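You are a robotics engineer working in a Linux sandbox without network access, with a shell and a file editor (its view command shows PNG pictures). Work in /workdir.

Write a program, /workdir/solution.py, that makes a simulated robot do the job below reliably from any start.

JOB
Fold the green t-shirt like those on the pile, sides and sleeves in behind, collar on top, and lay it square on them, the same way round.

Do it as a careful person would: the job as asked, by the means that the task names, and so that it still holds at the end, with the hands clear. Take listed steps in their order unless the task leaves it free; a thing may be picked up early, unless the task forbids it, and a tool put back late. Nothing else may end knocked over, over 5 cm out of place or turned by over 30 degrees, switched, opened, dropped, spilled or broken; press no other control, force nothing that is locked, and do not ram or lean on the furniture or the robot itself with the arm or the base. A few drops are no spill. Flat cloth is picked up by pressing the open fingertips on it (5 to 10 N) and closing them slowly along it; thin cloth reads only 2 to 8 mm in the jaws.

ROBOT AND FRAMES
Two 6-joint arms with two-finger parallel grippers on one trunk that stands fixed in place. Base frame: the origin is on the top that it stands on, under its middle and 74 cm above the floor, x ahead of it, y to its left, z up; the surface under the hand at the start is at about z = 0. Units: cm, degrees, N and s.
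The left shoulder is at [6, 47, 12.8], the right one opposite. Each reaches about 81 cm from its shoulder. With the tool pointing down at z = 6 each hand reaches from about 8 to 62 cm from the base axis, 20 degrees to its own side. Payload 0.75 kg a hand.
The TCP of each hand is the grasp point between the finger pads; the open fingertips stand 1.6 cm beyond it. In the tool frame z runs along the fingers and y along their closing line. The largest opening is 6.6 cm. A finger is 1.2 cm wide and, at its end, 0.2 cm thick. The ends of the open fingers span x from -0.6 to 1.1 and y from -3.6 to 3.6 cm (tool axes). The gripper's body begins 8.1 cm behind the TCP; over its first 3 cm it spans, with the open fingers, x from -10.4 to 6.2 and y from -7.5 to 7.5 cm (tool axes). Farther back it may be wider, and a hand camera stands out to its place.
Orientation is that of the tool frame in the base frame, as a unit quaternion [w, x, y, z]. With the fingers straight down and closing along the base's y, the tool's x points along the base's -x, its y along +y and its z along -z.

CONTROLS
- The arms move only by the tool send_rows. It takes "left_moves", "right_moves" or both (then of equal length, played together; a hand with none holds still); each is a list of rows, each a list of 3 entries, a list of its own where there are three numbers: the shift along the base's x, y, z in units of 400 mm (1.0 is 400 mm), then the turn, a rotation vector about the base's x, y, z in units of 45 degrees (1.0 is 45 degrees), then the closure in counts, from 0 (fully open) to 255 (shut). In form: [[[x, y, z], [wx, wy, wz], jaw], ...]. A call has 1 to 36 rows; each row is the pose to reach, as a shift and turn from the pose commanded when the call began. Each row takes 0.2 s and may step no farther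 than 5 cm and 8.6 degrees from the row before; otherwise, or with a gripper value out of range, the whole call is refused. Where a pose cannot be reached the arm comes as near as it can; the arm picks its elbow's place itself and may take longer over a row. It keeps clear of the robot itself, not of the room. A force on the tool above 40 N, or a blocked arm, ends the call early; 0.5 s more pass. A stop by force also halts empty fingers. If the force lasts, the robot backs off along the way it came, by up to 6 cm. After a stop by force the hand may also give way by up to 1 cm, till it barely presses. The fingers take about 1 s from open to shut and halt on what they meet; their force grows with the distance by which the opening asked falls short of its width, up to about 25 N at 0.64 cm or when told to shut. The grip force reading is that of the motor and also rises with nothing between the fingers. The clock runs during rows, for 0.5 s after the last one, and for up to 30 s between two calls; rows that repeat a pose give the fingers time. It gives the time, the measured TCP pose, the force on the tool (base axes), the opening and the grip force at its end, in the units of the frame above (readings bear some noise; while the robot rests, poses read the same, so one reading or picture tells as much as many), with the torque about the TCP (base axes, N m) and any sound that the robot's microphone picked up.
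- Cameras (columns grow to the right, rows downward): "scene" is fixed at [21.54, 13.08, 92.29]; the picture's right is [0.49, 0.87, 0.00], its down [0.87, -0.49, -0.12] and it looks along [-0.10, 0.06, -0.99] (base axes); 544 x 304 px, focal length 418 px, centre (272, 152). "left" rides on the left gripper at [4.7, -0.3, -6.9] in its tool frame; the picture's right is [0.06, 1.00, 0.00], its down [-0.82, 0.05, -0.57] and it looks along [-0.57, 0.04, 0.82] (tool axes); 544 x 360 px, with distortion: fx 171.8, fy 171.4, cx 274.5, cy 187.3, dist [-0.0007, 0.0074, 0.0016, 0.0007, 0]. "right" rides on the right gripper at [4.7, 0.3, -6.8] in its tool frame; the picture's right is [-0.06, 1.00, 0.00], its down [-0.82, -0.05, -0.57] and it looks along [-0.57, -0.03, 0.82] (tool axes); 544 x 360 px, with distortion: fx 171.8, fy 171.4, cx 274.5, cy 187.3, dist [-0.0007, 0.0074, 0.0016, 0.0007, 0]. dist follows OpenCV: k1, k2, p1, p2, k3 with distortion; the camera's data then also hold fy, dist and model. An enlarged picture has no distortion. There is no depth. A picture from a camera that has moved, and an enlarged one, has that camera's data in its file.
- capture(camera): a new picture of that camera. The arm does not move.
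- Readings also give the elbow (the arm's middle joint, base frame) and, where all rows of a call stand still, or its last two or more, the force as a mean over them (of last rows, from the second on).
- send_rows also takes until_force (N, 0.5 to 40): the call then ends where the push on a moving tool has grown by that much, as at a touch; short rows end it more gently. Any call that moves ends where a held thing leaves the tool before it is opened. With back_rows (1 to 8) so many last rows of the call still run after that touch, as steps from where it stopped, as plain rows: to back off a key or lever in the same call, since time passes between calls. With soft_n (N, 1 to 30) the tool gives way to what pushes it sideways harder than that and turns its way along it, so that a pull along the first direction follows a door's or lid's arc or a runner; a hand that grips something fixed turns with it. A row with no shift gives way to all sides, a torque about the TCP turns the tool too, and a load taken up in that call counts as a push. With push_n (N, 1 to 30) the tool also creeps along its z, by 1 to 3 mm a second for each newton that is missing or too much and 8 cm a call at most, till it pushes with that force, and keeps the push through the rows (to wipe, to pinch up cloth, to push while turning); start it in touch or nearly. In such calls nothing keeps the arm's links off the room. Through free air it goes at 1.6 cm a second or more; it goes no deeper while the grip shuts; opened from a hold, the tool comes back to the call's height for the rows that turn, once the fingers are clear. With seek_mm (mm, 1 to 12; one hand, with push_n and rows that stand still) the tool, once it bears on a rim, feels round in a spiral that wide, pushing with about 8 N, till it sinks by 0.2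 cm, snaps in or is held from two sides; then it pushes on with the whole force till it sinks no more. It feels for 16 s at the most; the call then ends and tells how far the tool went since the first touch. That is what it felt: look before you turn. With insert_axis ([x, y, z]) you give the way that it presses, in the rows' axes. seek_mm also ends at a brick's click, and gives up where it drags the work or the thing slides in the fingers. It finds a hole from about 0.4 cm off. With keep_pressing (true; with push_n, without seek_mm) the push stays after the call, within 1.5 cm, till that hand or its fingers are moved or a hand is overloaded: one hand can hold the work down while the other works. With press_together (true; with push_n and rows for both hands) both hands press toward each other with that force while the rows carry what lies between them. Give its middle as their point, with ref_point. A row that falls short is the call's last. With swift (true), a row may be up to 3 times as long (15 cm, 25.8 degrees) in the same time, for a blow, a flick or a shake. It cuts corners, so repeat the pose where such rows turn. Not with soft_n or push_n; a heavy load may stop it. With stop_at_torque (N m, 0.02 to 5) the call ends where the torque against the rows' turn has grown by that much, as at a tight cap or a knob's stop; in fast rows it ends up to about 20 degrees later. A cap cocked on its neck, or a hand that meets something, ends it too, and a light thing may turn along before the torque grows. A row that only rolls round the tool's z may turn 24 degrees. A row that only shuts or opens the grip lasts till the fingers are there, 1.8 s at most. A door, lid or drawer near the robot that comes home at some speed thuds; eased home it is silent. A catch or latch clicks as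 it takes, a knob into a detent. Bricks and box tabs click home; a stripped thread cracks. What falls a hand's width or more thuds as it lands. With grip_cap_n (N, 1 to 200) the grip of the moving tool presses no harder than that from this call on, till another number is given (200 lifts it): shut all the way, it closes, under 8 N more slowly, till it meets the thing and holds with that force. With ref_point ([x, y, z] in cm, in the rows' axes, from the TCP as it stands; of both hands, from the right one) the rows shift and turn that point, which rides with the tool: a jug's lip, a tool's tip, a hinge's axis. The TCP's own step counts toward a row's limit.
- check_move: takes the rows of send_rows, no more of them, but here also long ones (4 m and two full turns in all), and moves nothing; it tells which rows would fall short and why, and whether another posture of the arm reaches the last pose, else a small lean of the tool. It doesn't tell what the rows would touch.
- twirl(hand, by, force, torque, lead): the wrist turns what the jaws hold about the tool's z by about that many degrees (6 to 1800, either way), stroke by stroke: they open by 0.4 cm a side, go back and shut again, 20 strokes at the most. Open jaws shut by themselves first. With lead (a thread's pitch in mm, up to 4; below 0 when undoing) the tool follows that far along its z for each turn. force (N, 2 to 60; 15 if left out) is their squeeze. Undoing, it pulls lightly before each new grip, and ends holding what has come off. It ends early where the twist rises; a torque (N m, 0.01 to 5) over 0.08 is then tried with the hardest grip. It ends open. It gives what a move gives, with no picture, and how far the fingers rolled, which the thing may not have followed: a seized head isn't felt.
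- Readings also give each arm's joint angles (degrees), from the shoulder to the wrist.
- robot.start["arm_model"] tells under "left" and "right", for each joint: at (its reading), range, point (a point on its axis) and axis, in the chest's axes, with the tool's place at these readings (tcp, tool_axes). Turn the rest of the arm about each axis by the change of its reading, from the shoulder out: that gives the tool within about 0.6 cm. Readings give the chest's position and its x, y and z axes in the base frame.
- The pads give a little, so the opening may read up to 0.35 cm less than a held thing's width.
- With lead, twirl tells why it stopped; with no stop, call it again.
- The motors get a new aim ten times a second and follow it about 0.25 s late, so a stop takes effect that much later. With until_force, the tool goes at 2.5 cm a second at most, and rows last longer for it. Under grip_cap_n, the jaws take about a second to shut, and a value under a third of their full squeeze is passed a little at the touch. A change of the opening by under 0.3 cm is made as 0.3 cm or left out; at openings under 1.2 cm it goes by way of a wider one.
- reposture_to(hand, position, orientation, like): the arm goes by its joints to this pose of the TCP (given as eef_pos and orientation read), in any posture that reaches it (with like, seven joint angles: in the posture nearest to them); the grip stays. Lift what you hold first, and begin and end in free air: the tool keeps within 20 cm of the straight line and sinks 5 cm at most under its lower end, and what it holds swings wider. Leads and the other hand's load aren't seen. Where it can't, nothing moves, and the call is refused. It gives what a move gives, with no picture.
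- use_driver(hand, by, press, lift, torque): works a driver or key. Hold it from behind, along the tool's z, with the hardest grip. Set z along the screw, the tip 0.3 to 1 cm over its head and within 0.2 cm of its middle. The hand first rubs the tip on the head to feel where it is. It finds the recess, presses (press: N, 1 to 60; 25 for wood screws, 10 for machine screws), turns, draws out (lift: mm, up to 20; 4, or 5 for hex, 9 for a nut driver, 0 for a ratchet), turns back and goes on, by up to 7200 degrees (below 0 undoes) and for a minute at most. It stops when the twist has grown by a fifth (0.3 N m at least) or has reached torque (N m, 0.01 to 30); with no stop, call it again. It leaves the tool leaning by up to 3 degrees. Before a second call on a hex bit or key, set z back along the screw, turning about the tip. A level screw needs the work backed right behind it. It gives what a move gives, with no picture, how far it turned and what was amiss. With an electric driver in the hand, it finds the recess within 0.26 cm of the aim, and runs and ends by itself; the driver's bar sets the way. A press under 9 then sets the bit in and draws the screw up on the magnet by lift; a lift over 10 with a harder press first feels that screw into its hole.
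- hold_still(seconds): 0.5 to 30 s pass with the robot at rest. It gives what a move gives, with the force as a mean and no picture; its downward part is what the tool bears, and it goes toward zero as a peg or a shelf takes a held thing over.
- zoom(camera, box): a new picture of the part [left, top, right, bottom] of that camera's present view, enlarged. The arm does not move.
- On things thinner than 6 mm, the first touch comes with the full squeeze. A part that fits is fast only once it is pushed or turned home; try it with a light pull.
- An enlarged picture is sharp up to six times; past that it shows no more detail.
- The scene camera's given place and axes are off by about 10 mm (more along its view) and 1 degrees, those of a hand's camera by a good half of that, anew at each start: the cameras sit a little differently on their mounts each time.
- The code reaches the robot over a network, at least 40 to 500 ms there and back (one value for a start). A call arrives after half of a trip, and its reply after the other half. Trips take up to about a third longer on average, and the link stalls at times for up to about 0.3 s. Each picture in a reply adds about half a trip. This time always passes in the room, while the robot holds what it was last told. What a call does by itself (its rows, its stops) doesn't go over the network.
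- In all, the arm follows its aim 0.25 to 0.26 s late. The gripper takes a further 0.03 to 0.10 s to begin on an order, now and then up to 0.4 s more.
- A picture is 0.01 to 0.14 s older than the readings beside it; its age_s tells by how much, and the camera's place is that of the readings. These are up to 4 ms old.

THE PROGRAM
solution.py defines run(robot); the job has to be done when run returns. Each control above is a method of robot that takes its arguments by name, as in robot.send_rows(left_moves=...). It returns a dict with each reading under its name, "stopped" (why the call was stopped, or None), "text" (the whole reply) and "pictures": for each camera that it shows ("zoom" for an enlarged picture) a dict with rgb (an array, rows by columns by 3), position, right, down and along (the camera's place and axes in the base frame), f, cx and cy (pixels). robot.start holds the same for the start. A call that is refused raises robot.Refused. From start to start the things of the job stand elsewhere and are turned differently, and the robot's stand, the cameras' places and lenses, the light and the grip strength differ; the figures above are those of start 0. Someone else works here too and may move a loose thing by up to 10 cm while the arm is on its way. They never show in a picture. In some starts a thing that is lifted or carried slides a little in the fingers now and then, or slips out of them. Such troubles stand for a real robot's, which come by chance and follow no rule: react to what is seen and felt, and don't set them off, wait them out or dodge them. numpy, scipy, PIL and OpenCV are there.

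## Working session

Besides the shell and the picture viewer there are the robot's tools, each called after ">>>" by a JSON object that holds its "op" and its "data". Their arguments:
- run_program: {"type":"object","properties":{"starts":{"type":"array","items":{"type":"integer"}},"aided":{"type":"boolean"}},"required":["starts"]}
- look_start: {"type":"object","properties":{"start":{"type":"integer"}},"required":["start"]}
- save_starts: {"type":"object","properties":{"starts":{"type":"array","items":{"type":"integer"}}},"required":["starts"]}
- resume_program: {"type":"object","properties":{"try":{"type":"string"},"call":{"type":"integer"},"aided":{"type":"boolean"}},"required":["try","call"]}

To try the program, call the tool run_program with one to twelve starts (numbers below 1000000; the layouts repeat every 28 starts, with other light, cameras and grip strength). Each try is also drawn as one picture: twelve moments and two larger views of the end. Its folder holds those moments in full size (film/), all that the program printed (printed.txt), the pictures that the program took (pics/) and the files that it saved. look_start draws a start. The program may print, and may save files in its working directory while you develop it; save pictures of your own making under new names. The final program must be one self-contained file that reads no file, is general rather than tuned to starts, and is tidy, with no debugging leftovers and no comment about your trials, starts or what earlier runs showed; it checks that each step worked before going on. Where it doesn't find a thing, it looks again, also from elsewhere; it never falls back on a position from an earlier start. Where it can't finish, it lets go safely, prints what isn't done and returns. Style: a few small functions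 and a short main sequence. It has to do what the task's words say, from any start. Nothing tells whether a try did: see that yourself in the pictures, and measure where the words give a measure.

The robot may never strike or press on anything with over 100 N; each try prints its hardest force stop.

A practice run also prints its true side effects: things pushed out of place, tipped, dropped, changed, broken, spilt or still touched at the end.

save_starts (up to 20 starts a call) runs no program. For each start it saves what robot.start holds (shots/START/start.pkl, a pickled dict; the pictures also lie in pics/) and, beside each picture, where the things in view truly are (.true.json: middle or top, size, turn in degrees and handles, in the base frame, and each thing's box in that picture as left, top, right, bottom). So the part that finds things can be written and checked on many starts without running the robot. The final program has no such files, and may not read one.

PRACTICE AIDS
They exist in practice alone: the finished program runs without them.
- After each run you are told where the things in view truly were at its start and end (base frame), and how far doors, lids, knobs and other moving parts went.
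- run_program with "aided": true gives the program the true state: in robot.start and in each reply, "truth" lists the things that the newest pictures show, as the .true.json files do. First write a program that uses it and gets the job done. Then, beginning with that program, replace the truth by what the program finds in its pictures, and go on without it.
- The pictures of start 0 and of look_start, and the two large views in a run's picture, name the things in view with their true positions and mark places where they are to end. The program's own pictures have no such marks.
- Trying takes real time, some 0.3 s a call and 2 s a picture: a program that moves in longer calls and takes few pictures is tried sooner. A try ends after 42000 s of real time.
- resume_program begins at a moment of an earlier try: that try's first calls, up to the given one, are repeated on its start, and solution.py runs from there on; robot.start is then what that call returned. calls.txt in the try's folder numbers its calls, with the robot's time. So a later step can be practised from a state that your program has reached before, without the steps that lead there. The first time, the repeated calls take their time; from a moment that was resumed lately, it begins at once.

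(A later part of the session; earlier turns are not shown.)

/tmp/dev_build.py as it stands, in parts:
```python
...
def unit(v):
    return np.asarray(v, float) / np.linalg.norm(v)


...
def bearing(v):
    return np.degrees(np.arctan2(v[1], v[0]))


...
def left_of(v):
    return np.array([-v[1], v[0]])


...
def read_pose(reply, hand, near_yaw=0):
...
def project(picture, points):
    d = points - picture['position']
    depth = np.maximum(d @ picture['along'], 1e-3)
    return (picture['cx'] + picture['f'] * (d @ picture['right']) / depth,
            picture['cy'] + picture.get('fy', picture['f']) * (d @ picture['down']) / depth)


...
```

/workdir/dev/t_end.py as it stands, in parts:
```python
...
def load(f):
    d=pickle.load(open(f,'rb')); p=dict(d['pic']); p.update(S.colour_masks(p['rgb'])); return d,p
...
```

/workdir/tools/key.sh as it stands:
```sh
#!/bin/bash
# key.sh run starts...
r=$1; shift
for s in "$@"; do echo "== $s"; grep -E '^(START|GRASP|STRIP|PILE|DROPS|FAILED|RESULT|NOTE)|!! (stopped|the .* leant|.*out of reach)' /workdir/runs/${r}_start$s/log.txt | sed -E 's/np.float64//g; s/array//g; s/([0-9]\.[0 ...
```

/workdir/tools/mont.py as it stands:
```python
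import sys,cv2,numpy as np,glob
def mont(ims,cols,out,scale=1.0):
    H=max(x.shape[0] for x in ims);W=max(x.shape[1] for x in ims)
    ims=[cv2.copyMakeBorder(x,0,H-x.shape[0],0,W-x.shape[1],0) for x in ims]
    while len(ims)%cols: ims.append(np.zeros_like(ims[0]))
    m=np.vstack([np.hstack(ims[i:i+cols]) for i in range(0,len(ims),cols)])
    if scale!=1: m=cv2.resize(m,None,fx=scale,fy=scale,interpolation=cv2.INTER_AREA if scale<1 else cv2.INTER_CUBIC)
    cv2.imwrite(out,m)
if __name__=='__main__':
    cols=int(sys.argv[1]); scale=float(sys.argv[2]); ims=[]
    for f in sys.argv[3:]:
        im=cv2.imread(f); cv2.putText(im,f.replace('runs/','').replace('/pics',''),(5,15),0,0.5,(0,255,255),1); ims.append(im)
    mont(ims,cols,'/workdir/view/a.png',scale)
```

```bash
cd /workdir; cat dev/t_flaps.py | head -30; cat > /tmp/j.py <<'E'
import sys,pickle,glob,numpy as np,importlib.util
spec=importlib.util.spec_from_file_location('s','/tmp/dev_build.py'); S=importlib.util.module_from_spec(spec); spec.loader.exec_module(S)
def thing(d,n): return ([x for x in d['truth'] or [] if n in x['name']] or [None])[0]
for r in sys.argv[1:]:
    f=sorted(glob.glob(r+'/*takestrip.survey_scene.pkl'))[-1]; g0=thing(pickle.load(open(f,'rb')),'green')
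    c=np.array(g0['own_corners']); print(r,'strip hem x',c[:2,0].mean().round(1),'neck x',g0['neck'][0],'sleeve gap',np.round(c[3,1]-c[2,1],1))
    for st in ('lifted','flipped','front','edge','ride','placed'):
        d=pickle.load(open(sorted(glob.glob(f'{r}/*_{st}_scene.pkl'))[-1],'rb')); g=thing(d,'green')
        if not g: continue
        L,R=[S.read_pose(d['reading'],h)[:3] for h in S.HANDS]; m=(L+R)/2; lf=S.unit((L-R)[:2]); up=-S.left_of(lf)
        loc=lambda q:np.round([(np.array(q[:2])-m[:2])@up,(np.array(q[:2])-m[:2])@lf,q[2]],1).tolist()
        c=g['own_corners']
        print('   %-8s mid %s up %3.0f  neck %s hemA %s hemB %s  slB %s slA %s'%(st,m.round(1),S.bearing(up),loc(g['neck']),loc(c[0]),loc(c[1]),loc(c[2]),loc(c[3])))
E
python3 /tmp/j.py runs/020_start{70,39,59,32,77,55,29,66}
```

```text
"""sleeve and hem tips across the hands' axis, relative to the neck, at each stage"""
import sys,pickle,glob,numpy as np,importlib.util
spec=importlib.util.spec_from_file_location('s','/tmp/dev_build.py'); S=importlib.util.module_from_spec(spec); spec.loader.exec_module(S)
def thing(d,n): return ([x for x in d['truth'] or [] if n in x['name']] or [None])[0]
for r in sys.argv[2:]:
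    print(r)
    f=[f for f in sorted(glob.glob(r+'/*survey_scene.pkl')) if 'layonpile' in f or 'takestrip' in f][-1]
    for st,f in [('strip',f)]+[(st,f) for st in sys.argv[1].split(',') for f in sorted(glob.glob(f'{r}/*_{st}_scene.pkl'))]:
        d=pickle.load(open(f,'rb')); g=thing(d,'green'); oc=np.array(g['own_corners']); n=np.array(g['neck'])
        if st=='strip': up=S.unit(n[:2]-oc[:2,:2].mean(0)); lf=S.left_of(up); mid=n[:2]
        else:
            L,R=(S.read_pose(d['reading'],h)[:3] for h in S.HANDS); lf=S.unit((L-R)[:2]); up=-S.left_of(lf); mid=(L+R)[:2]/2
        a=(oc[:,:2]-n[:2])@up; b=(oc[:,:2]-n[:2])@lf
        print(f'  {st:8s} neck {(n[:2]-mid)@lf:5.1f} | slA {a[3]:5.1f} {b[3]:5.1f} z{oc[3,2]:4.1f} | slB {a[2]:5.1f} {b[2]:5.1f} z{oc[2,2]:4.1f} | overlap {b[2]-b[3]:5.1f} | hemA {a[0]:5.1f} {b[0]:5.1f} hemB {a[1]:5.1f} {b[1]:5.1f} gap {b[0]-b[1]:5.1f}')
runs/020_start70 strip hem x 6.4 neck x 52.2 sleeve gap -11.3
   lifted   mid [44.1 16.4 13.8] up   3  neck [8.1, -2.4, 0.2] hemA [-11.6, 2.1, 0.2] hemB [-12.1, -4.2, 0.2]  slB [-0.3, 4.1, 0.6] slA [-3.6, -6.5, 0.1]
   flipped  mid [29.9 14.9 13.9] up   1  neck [15.5, -0.9, 0.2] hemA [0.5, 2.2, 0.2] hemB [0.4, -4.1, 0.2]  slB [6.5, 4.5, 0.8] slA [6.2, -5.9, 0.7]
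   front    mid [ 37.5 -22.9  13.6] up -25  neck [12.6, 0.8, 0.2] hemA [-5.2, 9.7, 2.2] hemB [-2.7, 7.2, 2.5]  slB [2.6, 4.5, 0.5] slA [2.2, -4.7, 0.1]
   edge     mid [ 27.9 -18.3  15.9] up -29  neck [13.8, -4.7, 0.2] hemA [6.3, 6.8, 1.6] hemB [5.5, 4.2, 4.5]  slB [8.6, 0.7, 2.2] slA [7.0, -5.9, 0.1]
   ride     mid [ 19.7 -12.9  15.5] up -27  neck [16.5, -5.4, 2.4] hemA [15.1, 0.8, 4.6] hemB [7.0, 2.3, 4.8]  slB [11.3, -0.2, 5.1] slA [11.0, -7.3, 4.3]
   placed   mid [13.5 -9.   6.8] up -28  neck [21.5, -3.4, 4.3] hemA [18.9, 2.3, 4.6] hemB [12.2, 2.3, 5.0]  slB [15.2, 1.1, 5.6] slA [15.8, -6.0, 4.3]
runs/020_start39 strip hem x 9.0 neck x 54.8 sleeve gap -8.4
   lifted   mid [44.  18.1 14.5] up   5  neck [9.8, -1.6, 0.2] hemA [-9.9, -2.1, 0.2] hemB [-10.9, -5.7, 0.2]  slB [-0.6, 0.5, 1.4] slA [-3.3, -6.7, 1.3]
   flipped  mid [30.  16.7 13.5] up   5  neck [15.1, 0.4, 0.2] hemA [-2.4, -0.5, 0.2] hemB [-2.9, -4.6, 0.1]  slB [5.2, 2.7, 0.7] slA [3.1, -4.7, 0.1]
   front    mid [ 39.9 -20.2  13.7] up  18  neck [13.9, 0.9, 0.2] hemA [-3.3, 5.5, 1.4] hemB [-1.9, 4.4, 2.9]  slB [3.8, 2.5, 0.6] slA [2.0, -4.2, 0.1]
   edge     mid [ 29.7 -23.1  15.9] up  17  neck [14.9, -1.7, 0.2] hemA [6.7, 3.7, 3.3] hemB [6.0, 2.9, 5.6]  slB [9.1, 0.7, 4.6] slA [6.5, -4.6, 2.8]
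   ride     mid [ 20.4 -25.3  15.7] up  19  neck [17.2, -2.3, 2.0] hemA [12.4, 1.8, 4.3] hemB [6.4, 1.4, 5.7]  slB [10.0, -0.3, 6.2] slA [7.8, -5.8, 4.2]
   placed   mid [ 13.2 -27.    6.7] up  16  neck [22.4, -1.2, 4.3] hemA [17.8, 0.9, 4.8] hemB [11.3, 1.5, 5.4]  slB [14.0, 0.5, 6.5] slA [13.0, -5.1, 4.3]
runs/020_start59 strip hem x 9.2 neck x 53.1 sleeve gap -12.7
   lifted   mid [44.1 16.7 15.4] up  10  neck [8.5, -1.9, 0.2] hemA [-8.8, -1.1, 0.2] hemB [-9.4, -4.7, 0.1]  slB [1.5, 5.1, 1.3] slA [-1.6, -7.2, 0.1]
   flipped  mid [30.1 15.2 14.4] up   6  neck [15.8, 1.3, 0.2] hemA [1.3, -0.7, 0.2] hemB [1.4, -4.4, 0.2]  slB [7.2, 6.5, 1.6] slA [7.1, -5.9, 0.2]
   front    mid [ 30.1 -23.6  13.5] up   0  neck [13.1, 3.8, 0.2] hemA [-2.5, 2.9, 0.2] hemB [-1.5, -0.6, 0.1]  slB [3.0, 6.6, 0.9] slA [6.0, -4.6, 0.1]
   edge     mid [ 19.1 -23.9  15.7] up   0  neck [16.3, -0.5, 0.2] hemA [8.4, 3.5, 0.1] hemB [9.5, -1.3, 0.4]  slB [9.3, 5.2, 3.6] slA [9.9, -6.2, 3.7]
   ride     mid [  9.6 -24.2  15.7] up  -0  neck [17.4, -1.0, 2.2] hemA [13.7, 2.9, 4.7] hemB [13.0, -2.0, 5.0]  slB [10.7, 4.8, 5.9] slA [10.7, -6.8, 5.6]
   placed   mid [  2.1 -24.1   6.7] up   1  neck [22.5, -0.2, 4.3] hemA [17.9, 3.6, 4.8] hemB [17.4, -1.5, 5.1]  slB [14.6, 5.3, 5.8] slA [15.0, -6.5, 5.8]
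runs/020_start32 strip hem x 7.5 neck x 53.6 sleeve gap -9.3
   lifted   mid [43.9 15.8 14.7] up   9  neck [8.5, -2.6, 0.2] hemA [-11.6, -0.8, 0.2] hemB [-11.2, -7.5, 0.2]  slB [-0.6, 2.2, 1.7] slA [-1.8, -6.8, 0.1]
   flipped  mid [30.  14.3 14.1] up   9  neck [14.8, -3.2, 0.2] hemA [-2.4, -0.7, 0.2] hemB [-1.6, -7.8, 0.1]  slB [5.0, 2.7, 1.1] slA [6.8, -5.7, 0.1]
   front    mid [ 31.9 -28.   13.5] up -10  neck [13.7, -2.1, 0.2] hemA [-4.3, 4.8, 0.9] hemB [-2.3, 4.3, 2.7]  slB [3.2, 2.4, 0.9] slA [5.5, -5.2, 0.1]
   edge     mid [ 21.5 -25.6  15.6] up -10  neck [13.6, -4.9, 0.2] hemA [6.6, 2.9, 1.6] hemB [6.3, 3.0, 4.7]  slB [8.5, 1.2, 4.7] slA [6.6, -4.7, 0.2]
   ride     mid [ 12.  -23.2  15.9] up -10  neck [15.3, -4.8, 1.7] hemA [14.2, 1.8, 4.5] hemB [7.3, 1.7, 5.4]  slB [9.4, 0.6, 6.9] slA [11.6, -5.9, 4.3]
   placed   mid [  4.8 -21.1   6.8] up -10  neck [20.6, -3.9, 4.3] hemA [17.6, 2.6, 4.7] hemB [12.0, 1.8, 4.8]  slB [12.7, 1.4, 6.8] slA [15.0, -5.2, 4.3]
runs/020_start77 strip hem x 6.8 neck x 52.3 sleeve gap -9.0
   lifted   mid [42.9 16.4 13.1] up   7  neck [8.9, -0.9, 0.2] hemA [-13.3, 1.4, 0.2] hemB [-12.6, -4.7, 0.1]  slB [-0.0, 2.7, 1.7] slA [-6.0, -5.6, 0.7]
   flipped  mid [27.4 15.  12.3] up   5  neck [17.3, -0.5, 0.2] hemA [-1.4, 0.6, 0.2] hemB [-0.8, -4.6, 0.1]  slB [8.4, 3.9, 1.6] slA [6.8, -5.5, 0.2]
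   front    mid [ 39.3 -24.6  12.3] up -12  neck [12.6, 4.0, 0.2] hemA [-7.4, 10.8, 0.2] hemB [-5.6, 7.7, 1.0]  slB [2.7, 5.0, 1.4] slA [-2.0, -3.4, 0.1]
   edge     mid [ 29.1 -22.4  15.8] up -12  neck [14.3, -1.2, 0.2] hemA [5.4, 9.1, 0.2] hemB [5.0, 5.8, 4.3]  slB [8.4, 2.8, 2.9] slA [7.1, -5.1, 2.2]
   ride     mid [ 19.3 -20.2  15.6] up  -8  neck [17.1, -2.1, 2.7] hemA [15.3, 6.8, 4.3] hemB [8.6, 2.2, 4.3]  slB [11.1, 2.1, 5.5] slA [9.2, -5.7, 4.4]
   placed   mid [ 12.2 -18.5   6.9] up -10  neck [21.9, -1.9, 4.3] hemA [19.5, 7.0, 4.7] hemB [14.6, 2.3, 5.1]  slB [15.6, 2.3, 5.8] slA [14.2, -5.7, 4.4]
runs/020_start55 strip hem x 7.6 neck x 53.0 sleeve gap -11.8
   lifted   mid [42.8 17.1 13. ] up  10  neck [8.4, -2.0, 0.3] hemA [-12.4, 0.1, 0.2] hemB [-11.3, -7.1, 0.2]  slB [-0.5, 3.7, 0.6] slA [-2.4, -7.9, 0.1]
   flipped  mid [27.3 14.9 12.3] up   7  neck [16.9, -0.1, 0.3] hemA [-2.5, 1.2, 0.2] hemB [-0.5, -6.6, 0.2]  slB [7.4, 4.3, 0.9] slA [7.9, -6.8, 0.1]
   front    mid [38.4 -5.7 12.1] up  25  neck [15.0, 0.8, 0.4] hemA [-3.2, 8.3, 1.2] hemB [-2.4, 5.1, 0.1]  slB [5.3, 4.4, 0.6] slA [5.8, -6.1, 0.1]
   edge     mid [28.5 -9.8 15.4] up  22  neck [14.7, -0.6, 0.4] hemA [7.5, 5.1, 1.1] hemB [6.8, 1.7, 2.1]  slB [9.0, 3.1, 5.0] slA [5.9, -5.2, 0.5]
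   ride     mid [ 19.4 -13.5  15.5] up  24  neck [15.8, -0.7, 1.4] hemA [13.3, 2.4, 4.3] hemB [8.8, -0.4, 5.1]  slB [11.0, 2.0, 7.2] slA [9.0, -7.2, 4.3]
   placed   mid [ 12.5 -16.4   6.7] up  21  neck [21.3, 0.3, 4.5] hemA [17.3, 3.0, 4.9] hemB [13.7, -0.1, 5.3]  slB [14.2, 3.0, 7.1] slA [13.7, -6.3, 4.3]
runs/020_start29 strip hem x 7.5 neck x 53.2 sleeve gap -9.5
   lifted   mid [43.1 16.3 13.1] up   6  neck [8.7, -2.4, 0.2] hemA [-11.9, -0.2, 0.2] hemB [-10.9, -4.7, 0.1]  slB [0.7, 2.0, 0.5] slA [-2.6, -6.7, 0.1]
   flipped  mid [27.3 14.9 12.5] up   6  neck [16.6, -1.2, 0.2] hemA [-0.7, -0.1, 0.2] hemB [0.4, -4.8, 0.2]  slB [8.7, 2.6, 0.5] slA [6.6, -6.1, 0.1]
   front    mid [ 23.3 -18.1  12. ] up  11  neck [14.2, 2.9, 0.2] hemA [-3.4, 0.4, 0.2] hemB [-1.6, -3.8, 0.2]  slB [5.6, 4.3, 0.5] slA [6.1, -4.4, 0.1]
   edge     mid [ 12.6 -20.9  15.5] up  12  neck [14.1, -0.2, 0.2] hemA [7.4, 1.2, 0.2] hemB [7.4, -4.3, 1.0]  slB [7.5, 2.6, 2.7] slA [7.3, -5.8, 3.1]
   ride     mid [  3.5 -23.1  15.8] up   9  neck [14.9, 0.4, 1.5] hemA [11.3, 2.0, 5.2] hemB [10.6, -3.4, 5.1]  slB [9.3, 3.0, 5.6] slA [9.0, -5.0, 5.4]
   placed   mid [ -4.  -24.9   6.5] up  11  neck [21.4, -0.0, 4.2] hemA [16.8, 2.0, 5.2] hemB [15.8, -4.0, 5.1]  slB [14.5, 2.8, 5.5] slA [13.8, -5.3, 5.3]
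runs/020_start66 strip hem x 8.6 neck x 54.4 sleeve gap -12.8
   lifted   mid [43.  18.8 12.9] up  13  neck [10.7, -1.4, 0.2] hemA [-12.4, -0.5, 0.2] hemB [-14.1, -2.3, 0.1]  slB [0.9, 4.2, 0.9] slA [-0.3, -7.6, 0.1]
   flipped  mid [27.3 16.9 12.3] up  13  neck [16.5, -1.9, 0.2] hemA [-1.5, -0.4, 0.2] hemB [-3.3, -2.2, 0.1]  slB [7.4, 4.8, 1.4] slA [7.3, -6.7, 0.1]
   front    mid [39.1 -9.6 12.1] up   5  neck [14.6, 0.2, 0.2] hemA [-2.8, 10.7, 2.2] hemB [-2.8, 11.3, 2.4]  slB [4.3, 4.9, 1.1] slA [5.5, -6.0, 0.1]
   edge     mid [28.4 -9.7 16.1] up   2  neck [13.8, -2.3, 0.2] hemA [6.9, 7.9, 4.1] hemB [7.0, 8.3, 4.8]  slB [8.2, 3.2, 5.5] slA [6.6, -5.0, 0.2]
   ride     mid [18.8 -9.3 15.8] up   5  neck [16.4, -2.9, 2.1] hemA [12.3, 5.7, 4.3] hemB [8.7, 5.9, 5.8]  slB [9.8, 2.6, 7.1] slA [11.5, -6.5, 4.3]
   placed   mid [11.3 -9.2  6.7] up   4  neck [21.6, -2.5, 4.3] hemA [17.8, 4.9, 4.3] hemB [12.7, 5.8, 5.6]  slB [13.5, 2.8, 7.3] slA [16.0, -6.1, 4.3]
```

```bash
cd /workdir; tools/key.sh 020 70 39 59 53 32 77 55 29 91 66 64 45 | grep -vE "RESULT|push|STRIP|PILE|START|DROPS|span" | sed -E 's/\(\[[^]]*\], /(/g' | cut -c1-130; ls runs/020_start{59,53,32,29}/*checkresult*; python3 - <<'E'
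import pickle,glob,sys,cv2,numpy as np
sys.path.insert(0,'/workdir/tools')
from mont import mont
ims=[]
for s in (59,53,32,29):
    for f in sorted(glob.glob(f'/workdir/runs/020_start{s}/*checkresult*.pkl'))[:3]:
        im=pickle.load(open(f,'rb'))['pic']['rgb'][...,::-1]; o=np.zeros((360,544,3),np.uint8); o[:im.shape[0]]=im; ims.append(o)
mont(ims,3,'/workdir/view/c020.png')
E
```

```text
== 70
GRASP {'left': ([0.0, -0.2, 0.2], 0.46)}
GRASP {'right': ([0.1, 0.3, 0.5], 0.61)}
GRASP {'right': ([0.6, 0.2, 0.3], 0.57)}
GRASP {'left': ([0.2, -0.0, 0.2], 0.72)}
GRASP {'left': ([0.1, -0.2, 0.4], 0.68), 'right': ([0.3, 0.3, -0.1], 0.51)}
== 39
GRASP {'left': ([-0.1, -0.2, 0.3], 0.43)}
GRASP {'right': ([0.6, 0.1, -0.3], 0.4)}
GRASP {'left': ([0.2, -0.1, 0.2], 0.34)}
GRASP {'left': ([0.2, -0.2, 0.4], 0.78), 'right': ([0.1, 0.2, -0.5], 0.66)}
== 59
GRASP {'left': ([-0.0, -0.2, 0.5], 0.5)}
GRASP {'right': ([0.5, 0.1, 0.1], 0.61)}
GRASP {'right': ([-0.1, 0.6, 0.3], 0.61)}
GRASP {'right': ([-0.2, 0.5, 0.3], 0.43)}
GRASP {'left': ([0.2, -0.2, 0.3], 0.32)}
GRASP {'left': ([0.3, -0.1, 0.5], 0.61), 'right': ([-0.4, 0.4, 1.0], 0.32)}
GRASP {'left': ([0.3, -0.1, 0.5], 0.65), 'right': ([-0.5, 0.5, 1.0], 0.72)}
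FAILED the shirt is partly hidden
== 53
GRASP {'left': ([0.0, -0.3, 0.2], 0.48)}
GRASP {'right': ([-0.3, 0.5, -0.3], 0.63)}
GRASP {'right': ([-0.2, 0.6, -0.3], 0.44)}
GRASP {'left': ([0.2, -0.4, 0.4], 0.41)}
GRASP {'left': ([0.2, 0.0, 0.5], 0.59), 'right': ([-0.1, 0.4, -0.1], 0.55)}
FAILED the shirt is partly hidden
== 32
GRASP {'left': ([0.1, -0.0, 0.3], 0.34)}
GRASP {'right': ([-0.2, 0.5, 0.3], 0.46)}
GRASP {'left': ([0.2, -0.3, 0.3], 0.42)}
GRASP {'left': ([-0.0, -0.3, 0.5], 0.78), 'right': ([-0.1, 0.3, 0.5], 0.67)}
FAILED the shirt is partly hidden
== 77
GRASP {'left': ([-0.0, -0.1, 0.1], 0.39)}
GRASP {'right': ([-0.2, 0.6, 0.1], 0.39)}
GRASP {'left': ([0.2, -0.1, 0.1], 0.42)}
GRASP {'left': ([0.2, -0.3, 0.1], 0.7), 'right': ([-0.0, 0.5, 0.5], 0.73)}
== 55
GRASP {'left': ([-0.0, -0.3, 0.3], 0.43)}
GRASP {'right': ([0.1, 0.3, 0.3], 0.46)}
GRASP {'left': ([0.2, 0.0, 0.3], 0.36)}
GRASP {'left': ([0.1, -0.1, 0.2], 0.71), 'right': ([0.1, 0.3, 0.3], 0.57)}
== 29
GRASP {'left': ([-0.1, -0.0, -0.3], 0.39)}
GRASP {'right': ([-0.1, 0.5, 0.2], 0.45)}
GRASP {'left': ([0.1, 0.0, -0.0], 0.39)}
GRASP {'left': ([0.0, -0.3, 0.1], 0.72), 'right': ([0.1, 0.3, 0.5], 0.63)}
FAILED the shirt is partly hidden
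== 91
GRASP {'left': ([-0.1, -0.4, 0.1], 0.43)}
GRASP {'right': ([0.6, 0.2, 0.1], 0.42)}
GRASP {'left': ([0.1, -0.1, 0.1], 0.45)}
GRASP {'left': ([0.2, -0.1, 0.1], 0.67), 'right': ([0.2, 0.3, 0.5], 0.62)}
== 66
GRASP {'left': ([0.0, -0.3, 0.4], 0.45)}
GRASP {'right': ([-0.2, 0.5, 0.2], 0.41)}
GRASP {'left': ([0.2, -0.1, 0.2], 0.47)}
GRASP {'left': ([0.0, -0.2, 0.1], 0.65), 'right': ([0.0, 0.5, 0.5], 0.63)}
== 64
GRASP {'left': ([0.0, -0.3, 0.0], 0.45)}
GRASP {'right': ([0.5, 0.2, 0.0], 0.38)}
GRASP {'left': ([0.2, -0.2, 0.1], 0.43)}
GRASP {'left': ([0.2, -0.1, 0.2], 0.65), 'right': ([0.1, 0.3, -0.2], 0.61)}
== 45
GRASP {'left': ([0.0, -0.1, 0.3], 0.52)}
GRASP {'right': ([-0.1, 0.4, -0.2], 0.44)}
GRASP {'left': ([0.1, -0.3, 0.3], 0.44)}
GRASP {'left': ([0.1, -0.1, 0.4], 0.63), 'right': ([-0.3, 0.5, 0.5], 0.52)}
runs/020_start29/093_checkresult.survey_scene.pkl
runs/020_start29/095_checkresult.survey_right.pkl
runs/020_start29/097_checkresult.survey_right.pkl
runs/020_start29/099_checkresult.survey_right.pkl
runs/020_start29/101_checkresult.survey_right.pkl
runs/020_start32/094_checkresult.survey_scene.pkl
runs/020_start32/096_checkresult.survey_right.pkl
runs/020_start32/098_checkresult.survey_right.pkl
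runs/020_start32/100_checkresult.survey_right.pkl
runs/020_start32/102_checkresult.survey_right.pkl
runs/020_start53/142_checkresult.survey_scene.pkl
runs/020_start53/144_checkresult.survey_right.pkl
runs/020_start53/146_checkresult.survey_right.pkl
runs/020_start53/148_checkresult.survey_right.pkl
runs/020_start53/150_checkresult.survey_right.pkl
runs/020_start59/144_checkresult.survey_scene.pkl
runs/020_start59/146_checkresult.survey_right.pkl
runs/020_start59/148_checkresult.survey_right.pkl
runs/020_start59/150_checkresult.survey_right.pkl
runs/020_start59/152_checkresult.survey_right.pkl
```

View /workdir/view/c020.png

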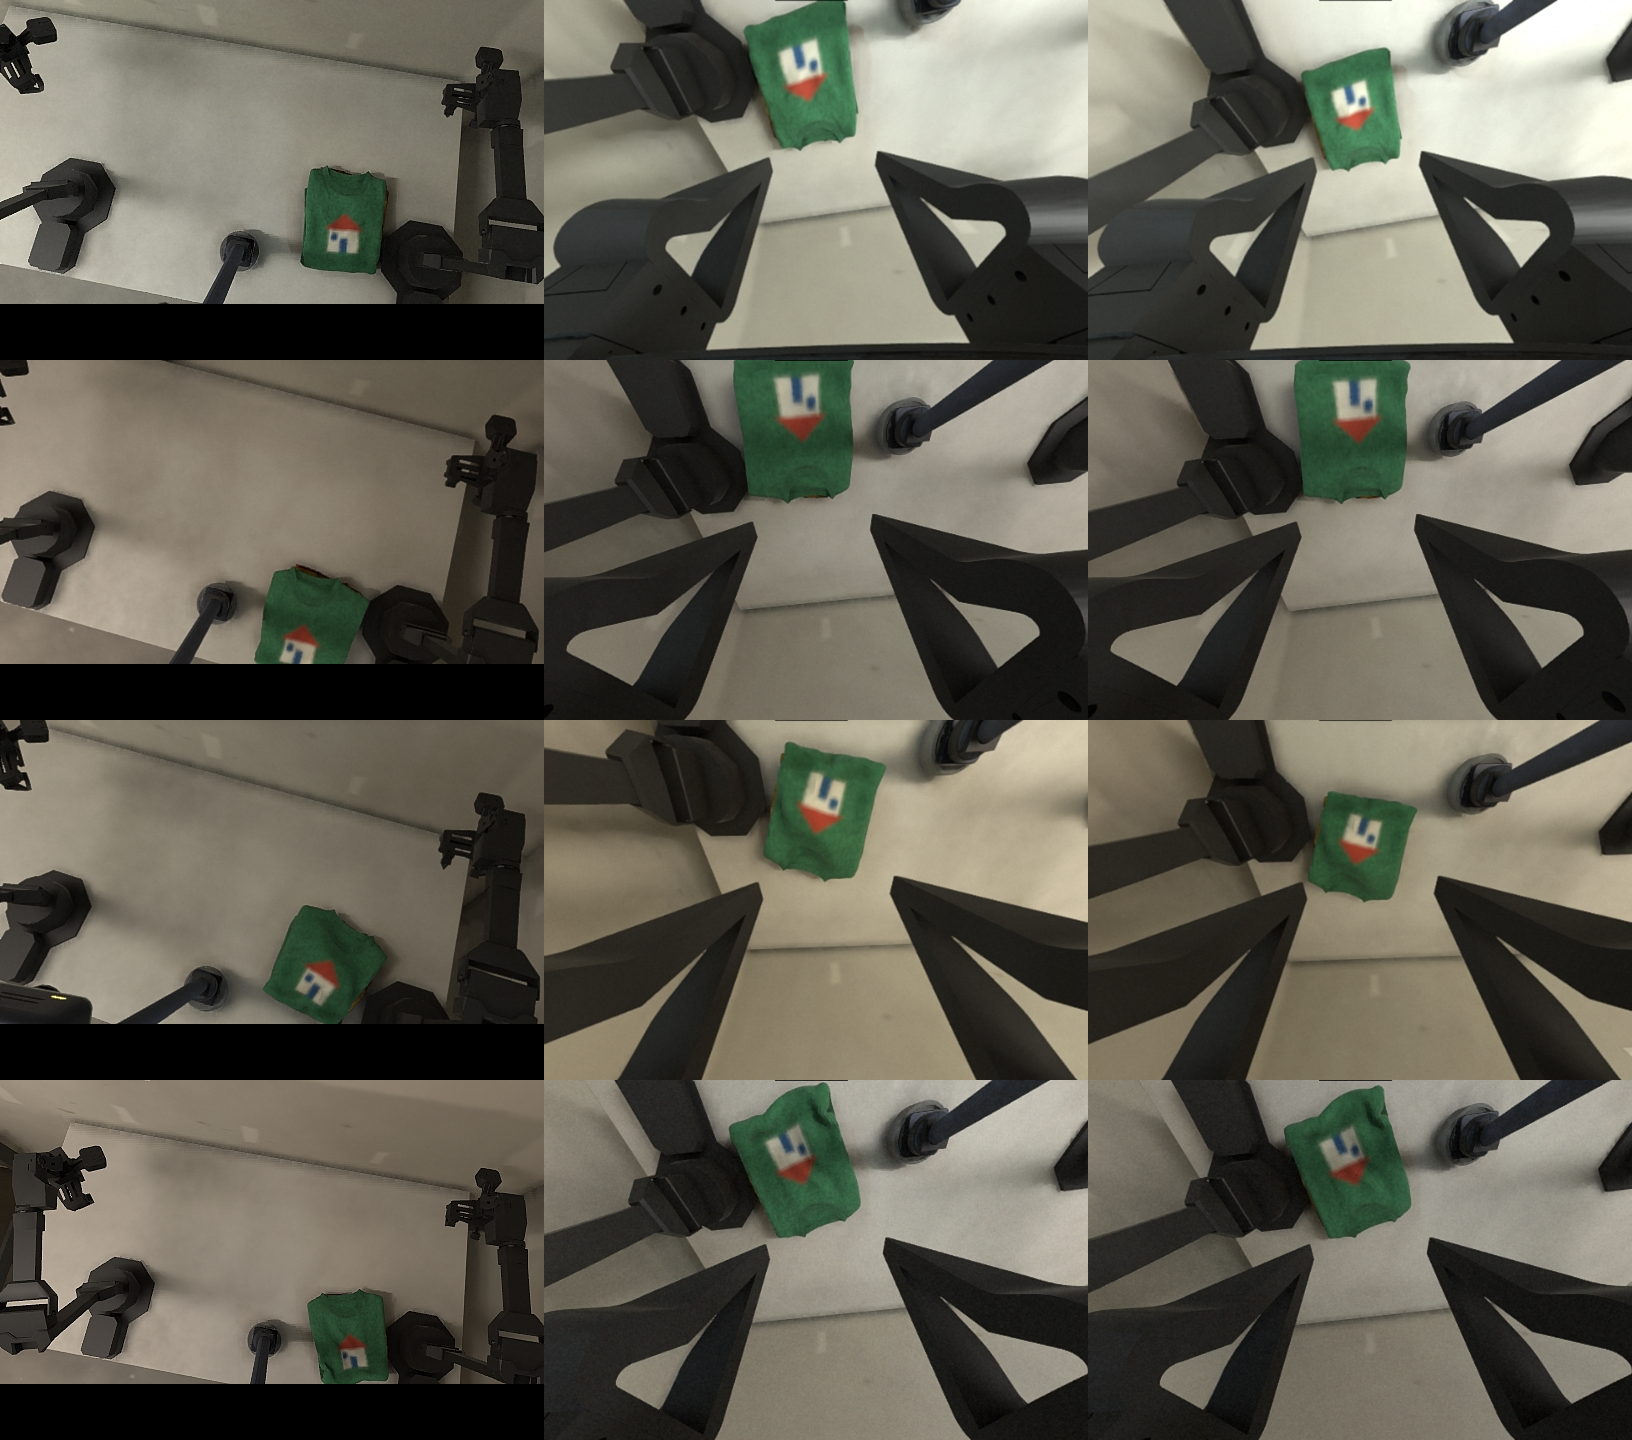

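```bash
cd /workdir; python3 - <<'E'
import pickle,glob,sys,cv2,numpy as np
sys.path.insert(0,'/workdir/tools')
from mont import mont
ims=[]
for s in (70,39,59,53,32,77,55,29,91,66,64,45):
    fs=sorted(glob.glob(f'/workdir/runs/020_start{s}/film/*'))
    if s==70: print(fs)
E
ls runs/020_start70 | tail -20; cat runs/020_start29/log.txt | grep -E "drawontopile|release" | cut -c1-330 | tail -12
```

```text
['/workdir/runs/020_start70/film/00_0s.png', '/workdir/runs/020_start70/film/01_17s.png', '/workdir/runs/020_start70/film/02_35s.png', '/workdir/runs/020_start70/film/03_58s.png', '/workdir/runs/020_start70/film/04_78s.png', '/workdir/runs/020_start70/film/05_103s.png', '/workdir/runs/020_start70/film/06_126s.png', '/workdir/runs/020_start70/film/07_149s.png', '/workdir/runs/020_start70/film/08_159s.png', '/workdir/runs/020_start70/film/09_182s.png', '/workdir/runs/020_start70/film/10_198s.png', '/workdir/runs/020_start70/film/11_219s.png']
078_pinch.lineup_left.pkl
079_pinch.lineup_right.pkl
083_pinch.lineup_left.pkl
084_pinch.lineup_right.pkl
090_lifted_scene.pkl
093_flipped_scene.pkl
098_front_scene.pkl
101_edge_scene.pkl
103_ride_scene.pkl
107_placed_scene.pkl
112_end_scene.pkl
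113_checkresult.survey_scene.pkl
115_checkresult.survey_right.pkl
calls.txt
film
film.png
log.txt
pics
printed.txt
solution.py
#31 spread.release rows=2 t=61.2 real=67/1987 | l [14.1, 32.3, 10.7, -90.3, -0.1, 0.0] err=[-0.2, 0.4, -0.5, -0.1, -0.4, 0.3] F=[0.6, 0.2, -2.4] w=6.6
#45 foldsides.release rows=1 t=97.0 real=78/3320 | l [53.5, 8.5, 1.4, -173.6, 21.9, 0.2] err=[-0.6, 0.0, -1.0, -0.4, -1.1, 0.4] F=[-3.9, 3.9, 0.0] w=4.35 | r [10.5, 4.0, 1.4, 6.0, -3.1, 29.8] err=[0.5, 0.1, 0.0, -0.9, 1.0, -0.4] F=[0.3, 0.4, 6.3] w=4.29
#46 foldsides.release rows=2 t=98.3 real=43/3362 | l [52.0, 8.5, 9.4, -173.6, 21.9, 0.2] err=[-0.2, 0.3, -2.6, -0.4, -2.0, 1.6] F=[0.1, -0.2, -3.2] w=4.35 | r [10.7, 2.0, 9.4, 6.0, -3.1, 29.8] err=[-0.1, -0.6, -1.5, -0.3, 0.3, -2.5] F=[0.0, 1.5, -2.9] w=4.38
#80 layonpile.drawontopile rows=4 t=148.9 real=108/4477 | l [11.4, -15.1, 15.6, -86.5, -2.8, -42.7] err=[0.1, -0.1, -0.1, 0.1, -0.1, 1.2] F=[0.4, 1.4, -1.5] w=0.66 | r [13.7, -26.4, 15.6, 95.4, -27.3, -4.4] err=[0.1, -0.1, -0.1, 0.2, 0.5, -0.1] F=[1.1, 3.4, -0.2] w=0.6
#82 layonpile.drawontopile rows=4 t=151.0 real=81/4571 | l [2.0, -17.4, 15.6, -88.7, -13.8, -41.1] err=[0.6, -0.1, 0.3, 0.5, 1.0, -1.1] F=[0.1, 2.7, 0.2] w=0.66 | r [4.4, -28.7, 15.6, 93.0, -36.8, -3.0] err=[0.1, -0.0, 0.1, -0.1, 0.7, 0.4] F=[0.3, 2.6, 0.5] w=0.57
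#84 layonpile.drawontopile rows=4 t=153.7 real=118/4703 | l [-2.7, -18.5, 10.0, -89.1, -30.7, -49.1] err=[0.1, -0.1, 0.4, -0.5, 0.0, -0.6] F=[1.1, 0.2, 1.1] w=0.63 | r [-0.4, -29.8, 10.0, 93.6, -35.7, 6.1] err=[-0.2, -0.1, 0.2, -0.2, -0.8, 0.0] F=[1.7, 2.1, 0.6] w=0.57
#85 layonpile.drawontopile rows=4 t=155.4 real=107/4810 | l [-5.2, -19.1, 6.9, -94.1, -36.0, -37.4] err=[0.1, 0.0, -0.3, 1.4, 0.1, -0.5] F=[0.0, 6.3, 1.3] w=0.63 | r [-2.9, -30.4, 6.9, 93.8, -47.1, 16.5] err=[0.1, 0.1, -0.6, 0.3, 1.1, 0.3] F=[-0.2, 1.3, 4.1] w=0.57
#86 layonpile.drawontopile rows=5 t=157.5 real=127/4937 | l [-5.2, -19.1, 6.9, -93.3, -36.0, -37.6] err=[-0.0, -0.1, -0.4, -0.5, 0.1, 0.5] F=[0.6, -2.6, -0.3] w=0.63 | r [-2.9, -30.4, 6.9, 91.9, -46.8, 16.4] err=[-0.0, -0.1, -0.3, -0.0, -0.2, -0.2] F=[0.2, 0.2, 1.8] w=0.57
#88 drawontopile.release rows=1 t=163.6 real=267/5217 | l [-5.2, -19.1, 6.6, -93.6, -36.0, -37.3] err=[-0.2, -0.0, -0.3, 0.1, -0.0, 0.3] F=[0.0, -1.8, 0.2] w=3.03 | r [-2.9, -30.5, 6.7, 91.9, -46.9, 16.3] err=[-0.1, -0.1, -0.0, -0.4, -0.8, 0.0] F=[0.1, 1.4, 4.1] w=2.91
#89 drawontopile.release rows=2 t=164.9 real=41/5258 | l [-3.0, -16.9, 14.6, -93.6, -36.0, -37.3] err=[-0.4, -0.2, -1.1, 0.3, -0.2, 1.0] F=[0.6, -6.3, -0.9] w=3.03 | r [-0.0, -31.5, 14.7, 91.9, -46.9, 16.3] err=[-0.3, -0.3, -0.4, -0.4, -1.0, -0.5] F=[-0.3, 0.7, -2.8] w=2.97
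#90 layonpile.drawontopile rows=14 t=168.7 real=19/5277 | l [30.0, 14.0, 26.0, -60.0, 0.0, 0.0] err=[-0.0, -0.6, 0.8, -1.2, -0.8, -0.2] F=[1.8, -4.6, 2.3] w=3.03 | r [36.0, -38.0, 24.0, 40.0, 0.0, 0.0] err=[-0.3, 0.0, -0.3, 0.5, -1.0, -0.1] F=[-3.1, -1.1, -2.2] w=2.97
#91 drawontopile.park rows=10 t=171.9 real=11/5288 | l [30.0, 52.0, 22.0, -50.0, 0.0, 0.0] err=[-0.3, 0.1, 1.4, -0.6, 0.7, -1.2] F=[0.2, 0.7, 1.4] w=6.6 | r [40.0, -47.0, 18.0, 0.0, 0.0, 0.0] err=[0.1, 0.2, 0.4, 0.5, 0.6, -0.5] F=[0.0, -0.7, 1.6] w=6.57
```

```bash
cd /workdir; python3 - <<'E'
import pickle,glob,sys,cv2,numpy as np,importlib.util
sys.path.insert(0,'/workdir/tools')
from mont import mont
spec=importlib.util.spec_from_file_location('s','/tmp/dev_build.py'); S=importlib.util.module_from_spec(spec); spec.loader.exec_module(S)
ims=[]
for s in (70,39,59,53,32,77,55,29,91,66,64,45):
    d=pickle.load(open(sorted(glob.glob(f'/workdir/runs/020_start{s}/*_end_scene.pkl'))[-1],'rb')); g=[x for x in d['truth'] if 'green' in x['name']][0]
    fs=sorted(glob.glob(f'/workdir/runs/020_start{s}/*checkresult*right.pkl'))
    p=pickle.load(open(fs[0],'rb'))['pic'] if fs else d['pic']
    u,v=S.project(p,np.array([g['centre']])); u,v=int(u[0]),int(v[0])
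    im=np.pad(p['rgb'][...,::-1],((100,100),(100,100),(0,0)))[v+10:v+190,u+10:u+190]
    if fs: im=im[::-1,::-1]
    im=cv2.resize(im,(400,400),interpolation=cv2.INTER_CUBIC); gm=np.median(im[150:250,100:300,1]); im=np.clip(im*(135/gm),0,255).astype(np.uint8)
    cv2.putText(im,f"{s} top {g['top_z']}",(4,18),0,.6,(0,0,255),2); ims.append(im)
mont(ims,4,'/workdir/view/z020.png')
E
for s in 70 39 59 32 77 55 91 66 64 45; do echo -n "$s "; grep -E "drawontopile.release rows=1" runs/020_start$s/log.txt | sed -E 's/err=[^w]*//g' | cut -c50-200; done
```

```text
70 6065 | l [16.0, -4.2, 7.0, -131.5, -25.4, -29.2] w=3.02 | r [10.9, -13.8, 6.7, 50.3, -20.6, 11.8] w=2.96
39 4779 | l [11.6, -21.9, 6.7, -84.6, 4.1, -38.5] w=3.04 | r [14.8, -32.3, 6.9, 97.0, -22.8, -6.6] w=3.04
59 7159 | l [2.0, -18.3, 6.8, -98.3, -14.5, -45.1] w=3.02 | r [2.2, -30.0, 6.8, 83.1, -26.0, 0.8] w=2.99
32 639 | l [5.8, -15.2, 6.8, -112.4, -16.0, -34.8] w=3.0 | r [3.8, -27.1, 6.8, 69.5, -22.0, 4.4] w=3.04
77 153 | l [13.2, -13.0, 7.0, -112.1, -14.1, -36.6] w=3.05 | r [11.2, -24.0, 6.8, 70.0, -23.6, 4.6] w=3.0
55 144 | l [10.5, -11.4, 6.9, -77.0, 9.1, -38.3] w=3.0 | r [14.6, -21.3, 6.7, 104.7, -22.8, -9.7] w=2.95
91 561 | l [7.6, -13.2, 6.9, -131.3, -26.5, -27.2] w=3.02 | r [0.8, -24.6, 6.8, 50.5, -19.2, 10.8] w=3.02
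66 5084 | l [10.8, -3.1, 6.8, -99.2, -7.9, -37.1] w=3.02 | r [11.7, -15.3, 6.7, 82.5, -22.0, -1.0] w=2.97
64 400 | l [9.9, -17.5, 7.0, -101.7, -9.5, -37.4] w=3.01 | r [10.0, -30.3, 6.7, 80.4, -21.9, 0.0] w=2.98
45 090 | l [7.1, -18.3, 6.9, -104.9, -11.1, -36.8] w=3.0 | r [6.5, -30.4, 6.8, 76.8, -22.4, 1.4] w=3.0
```

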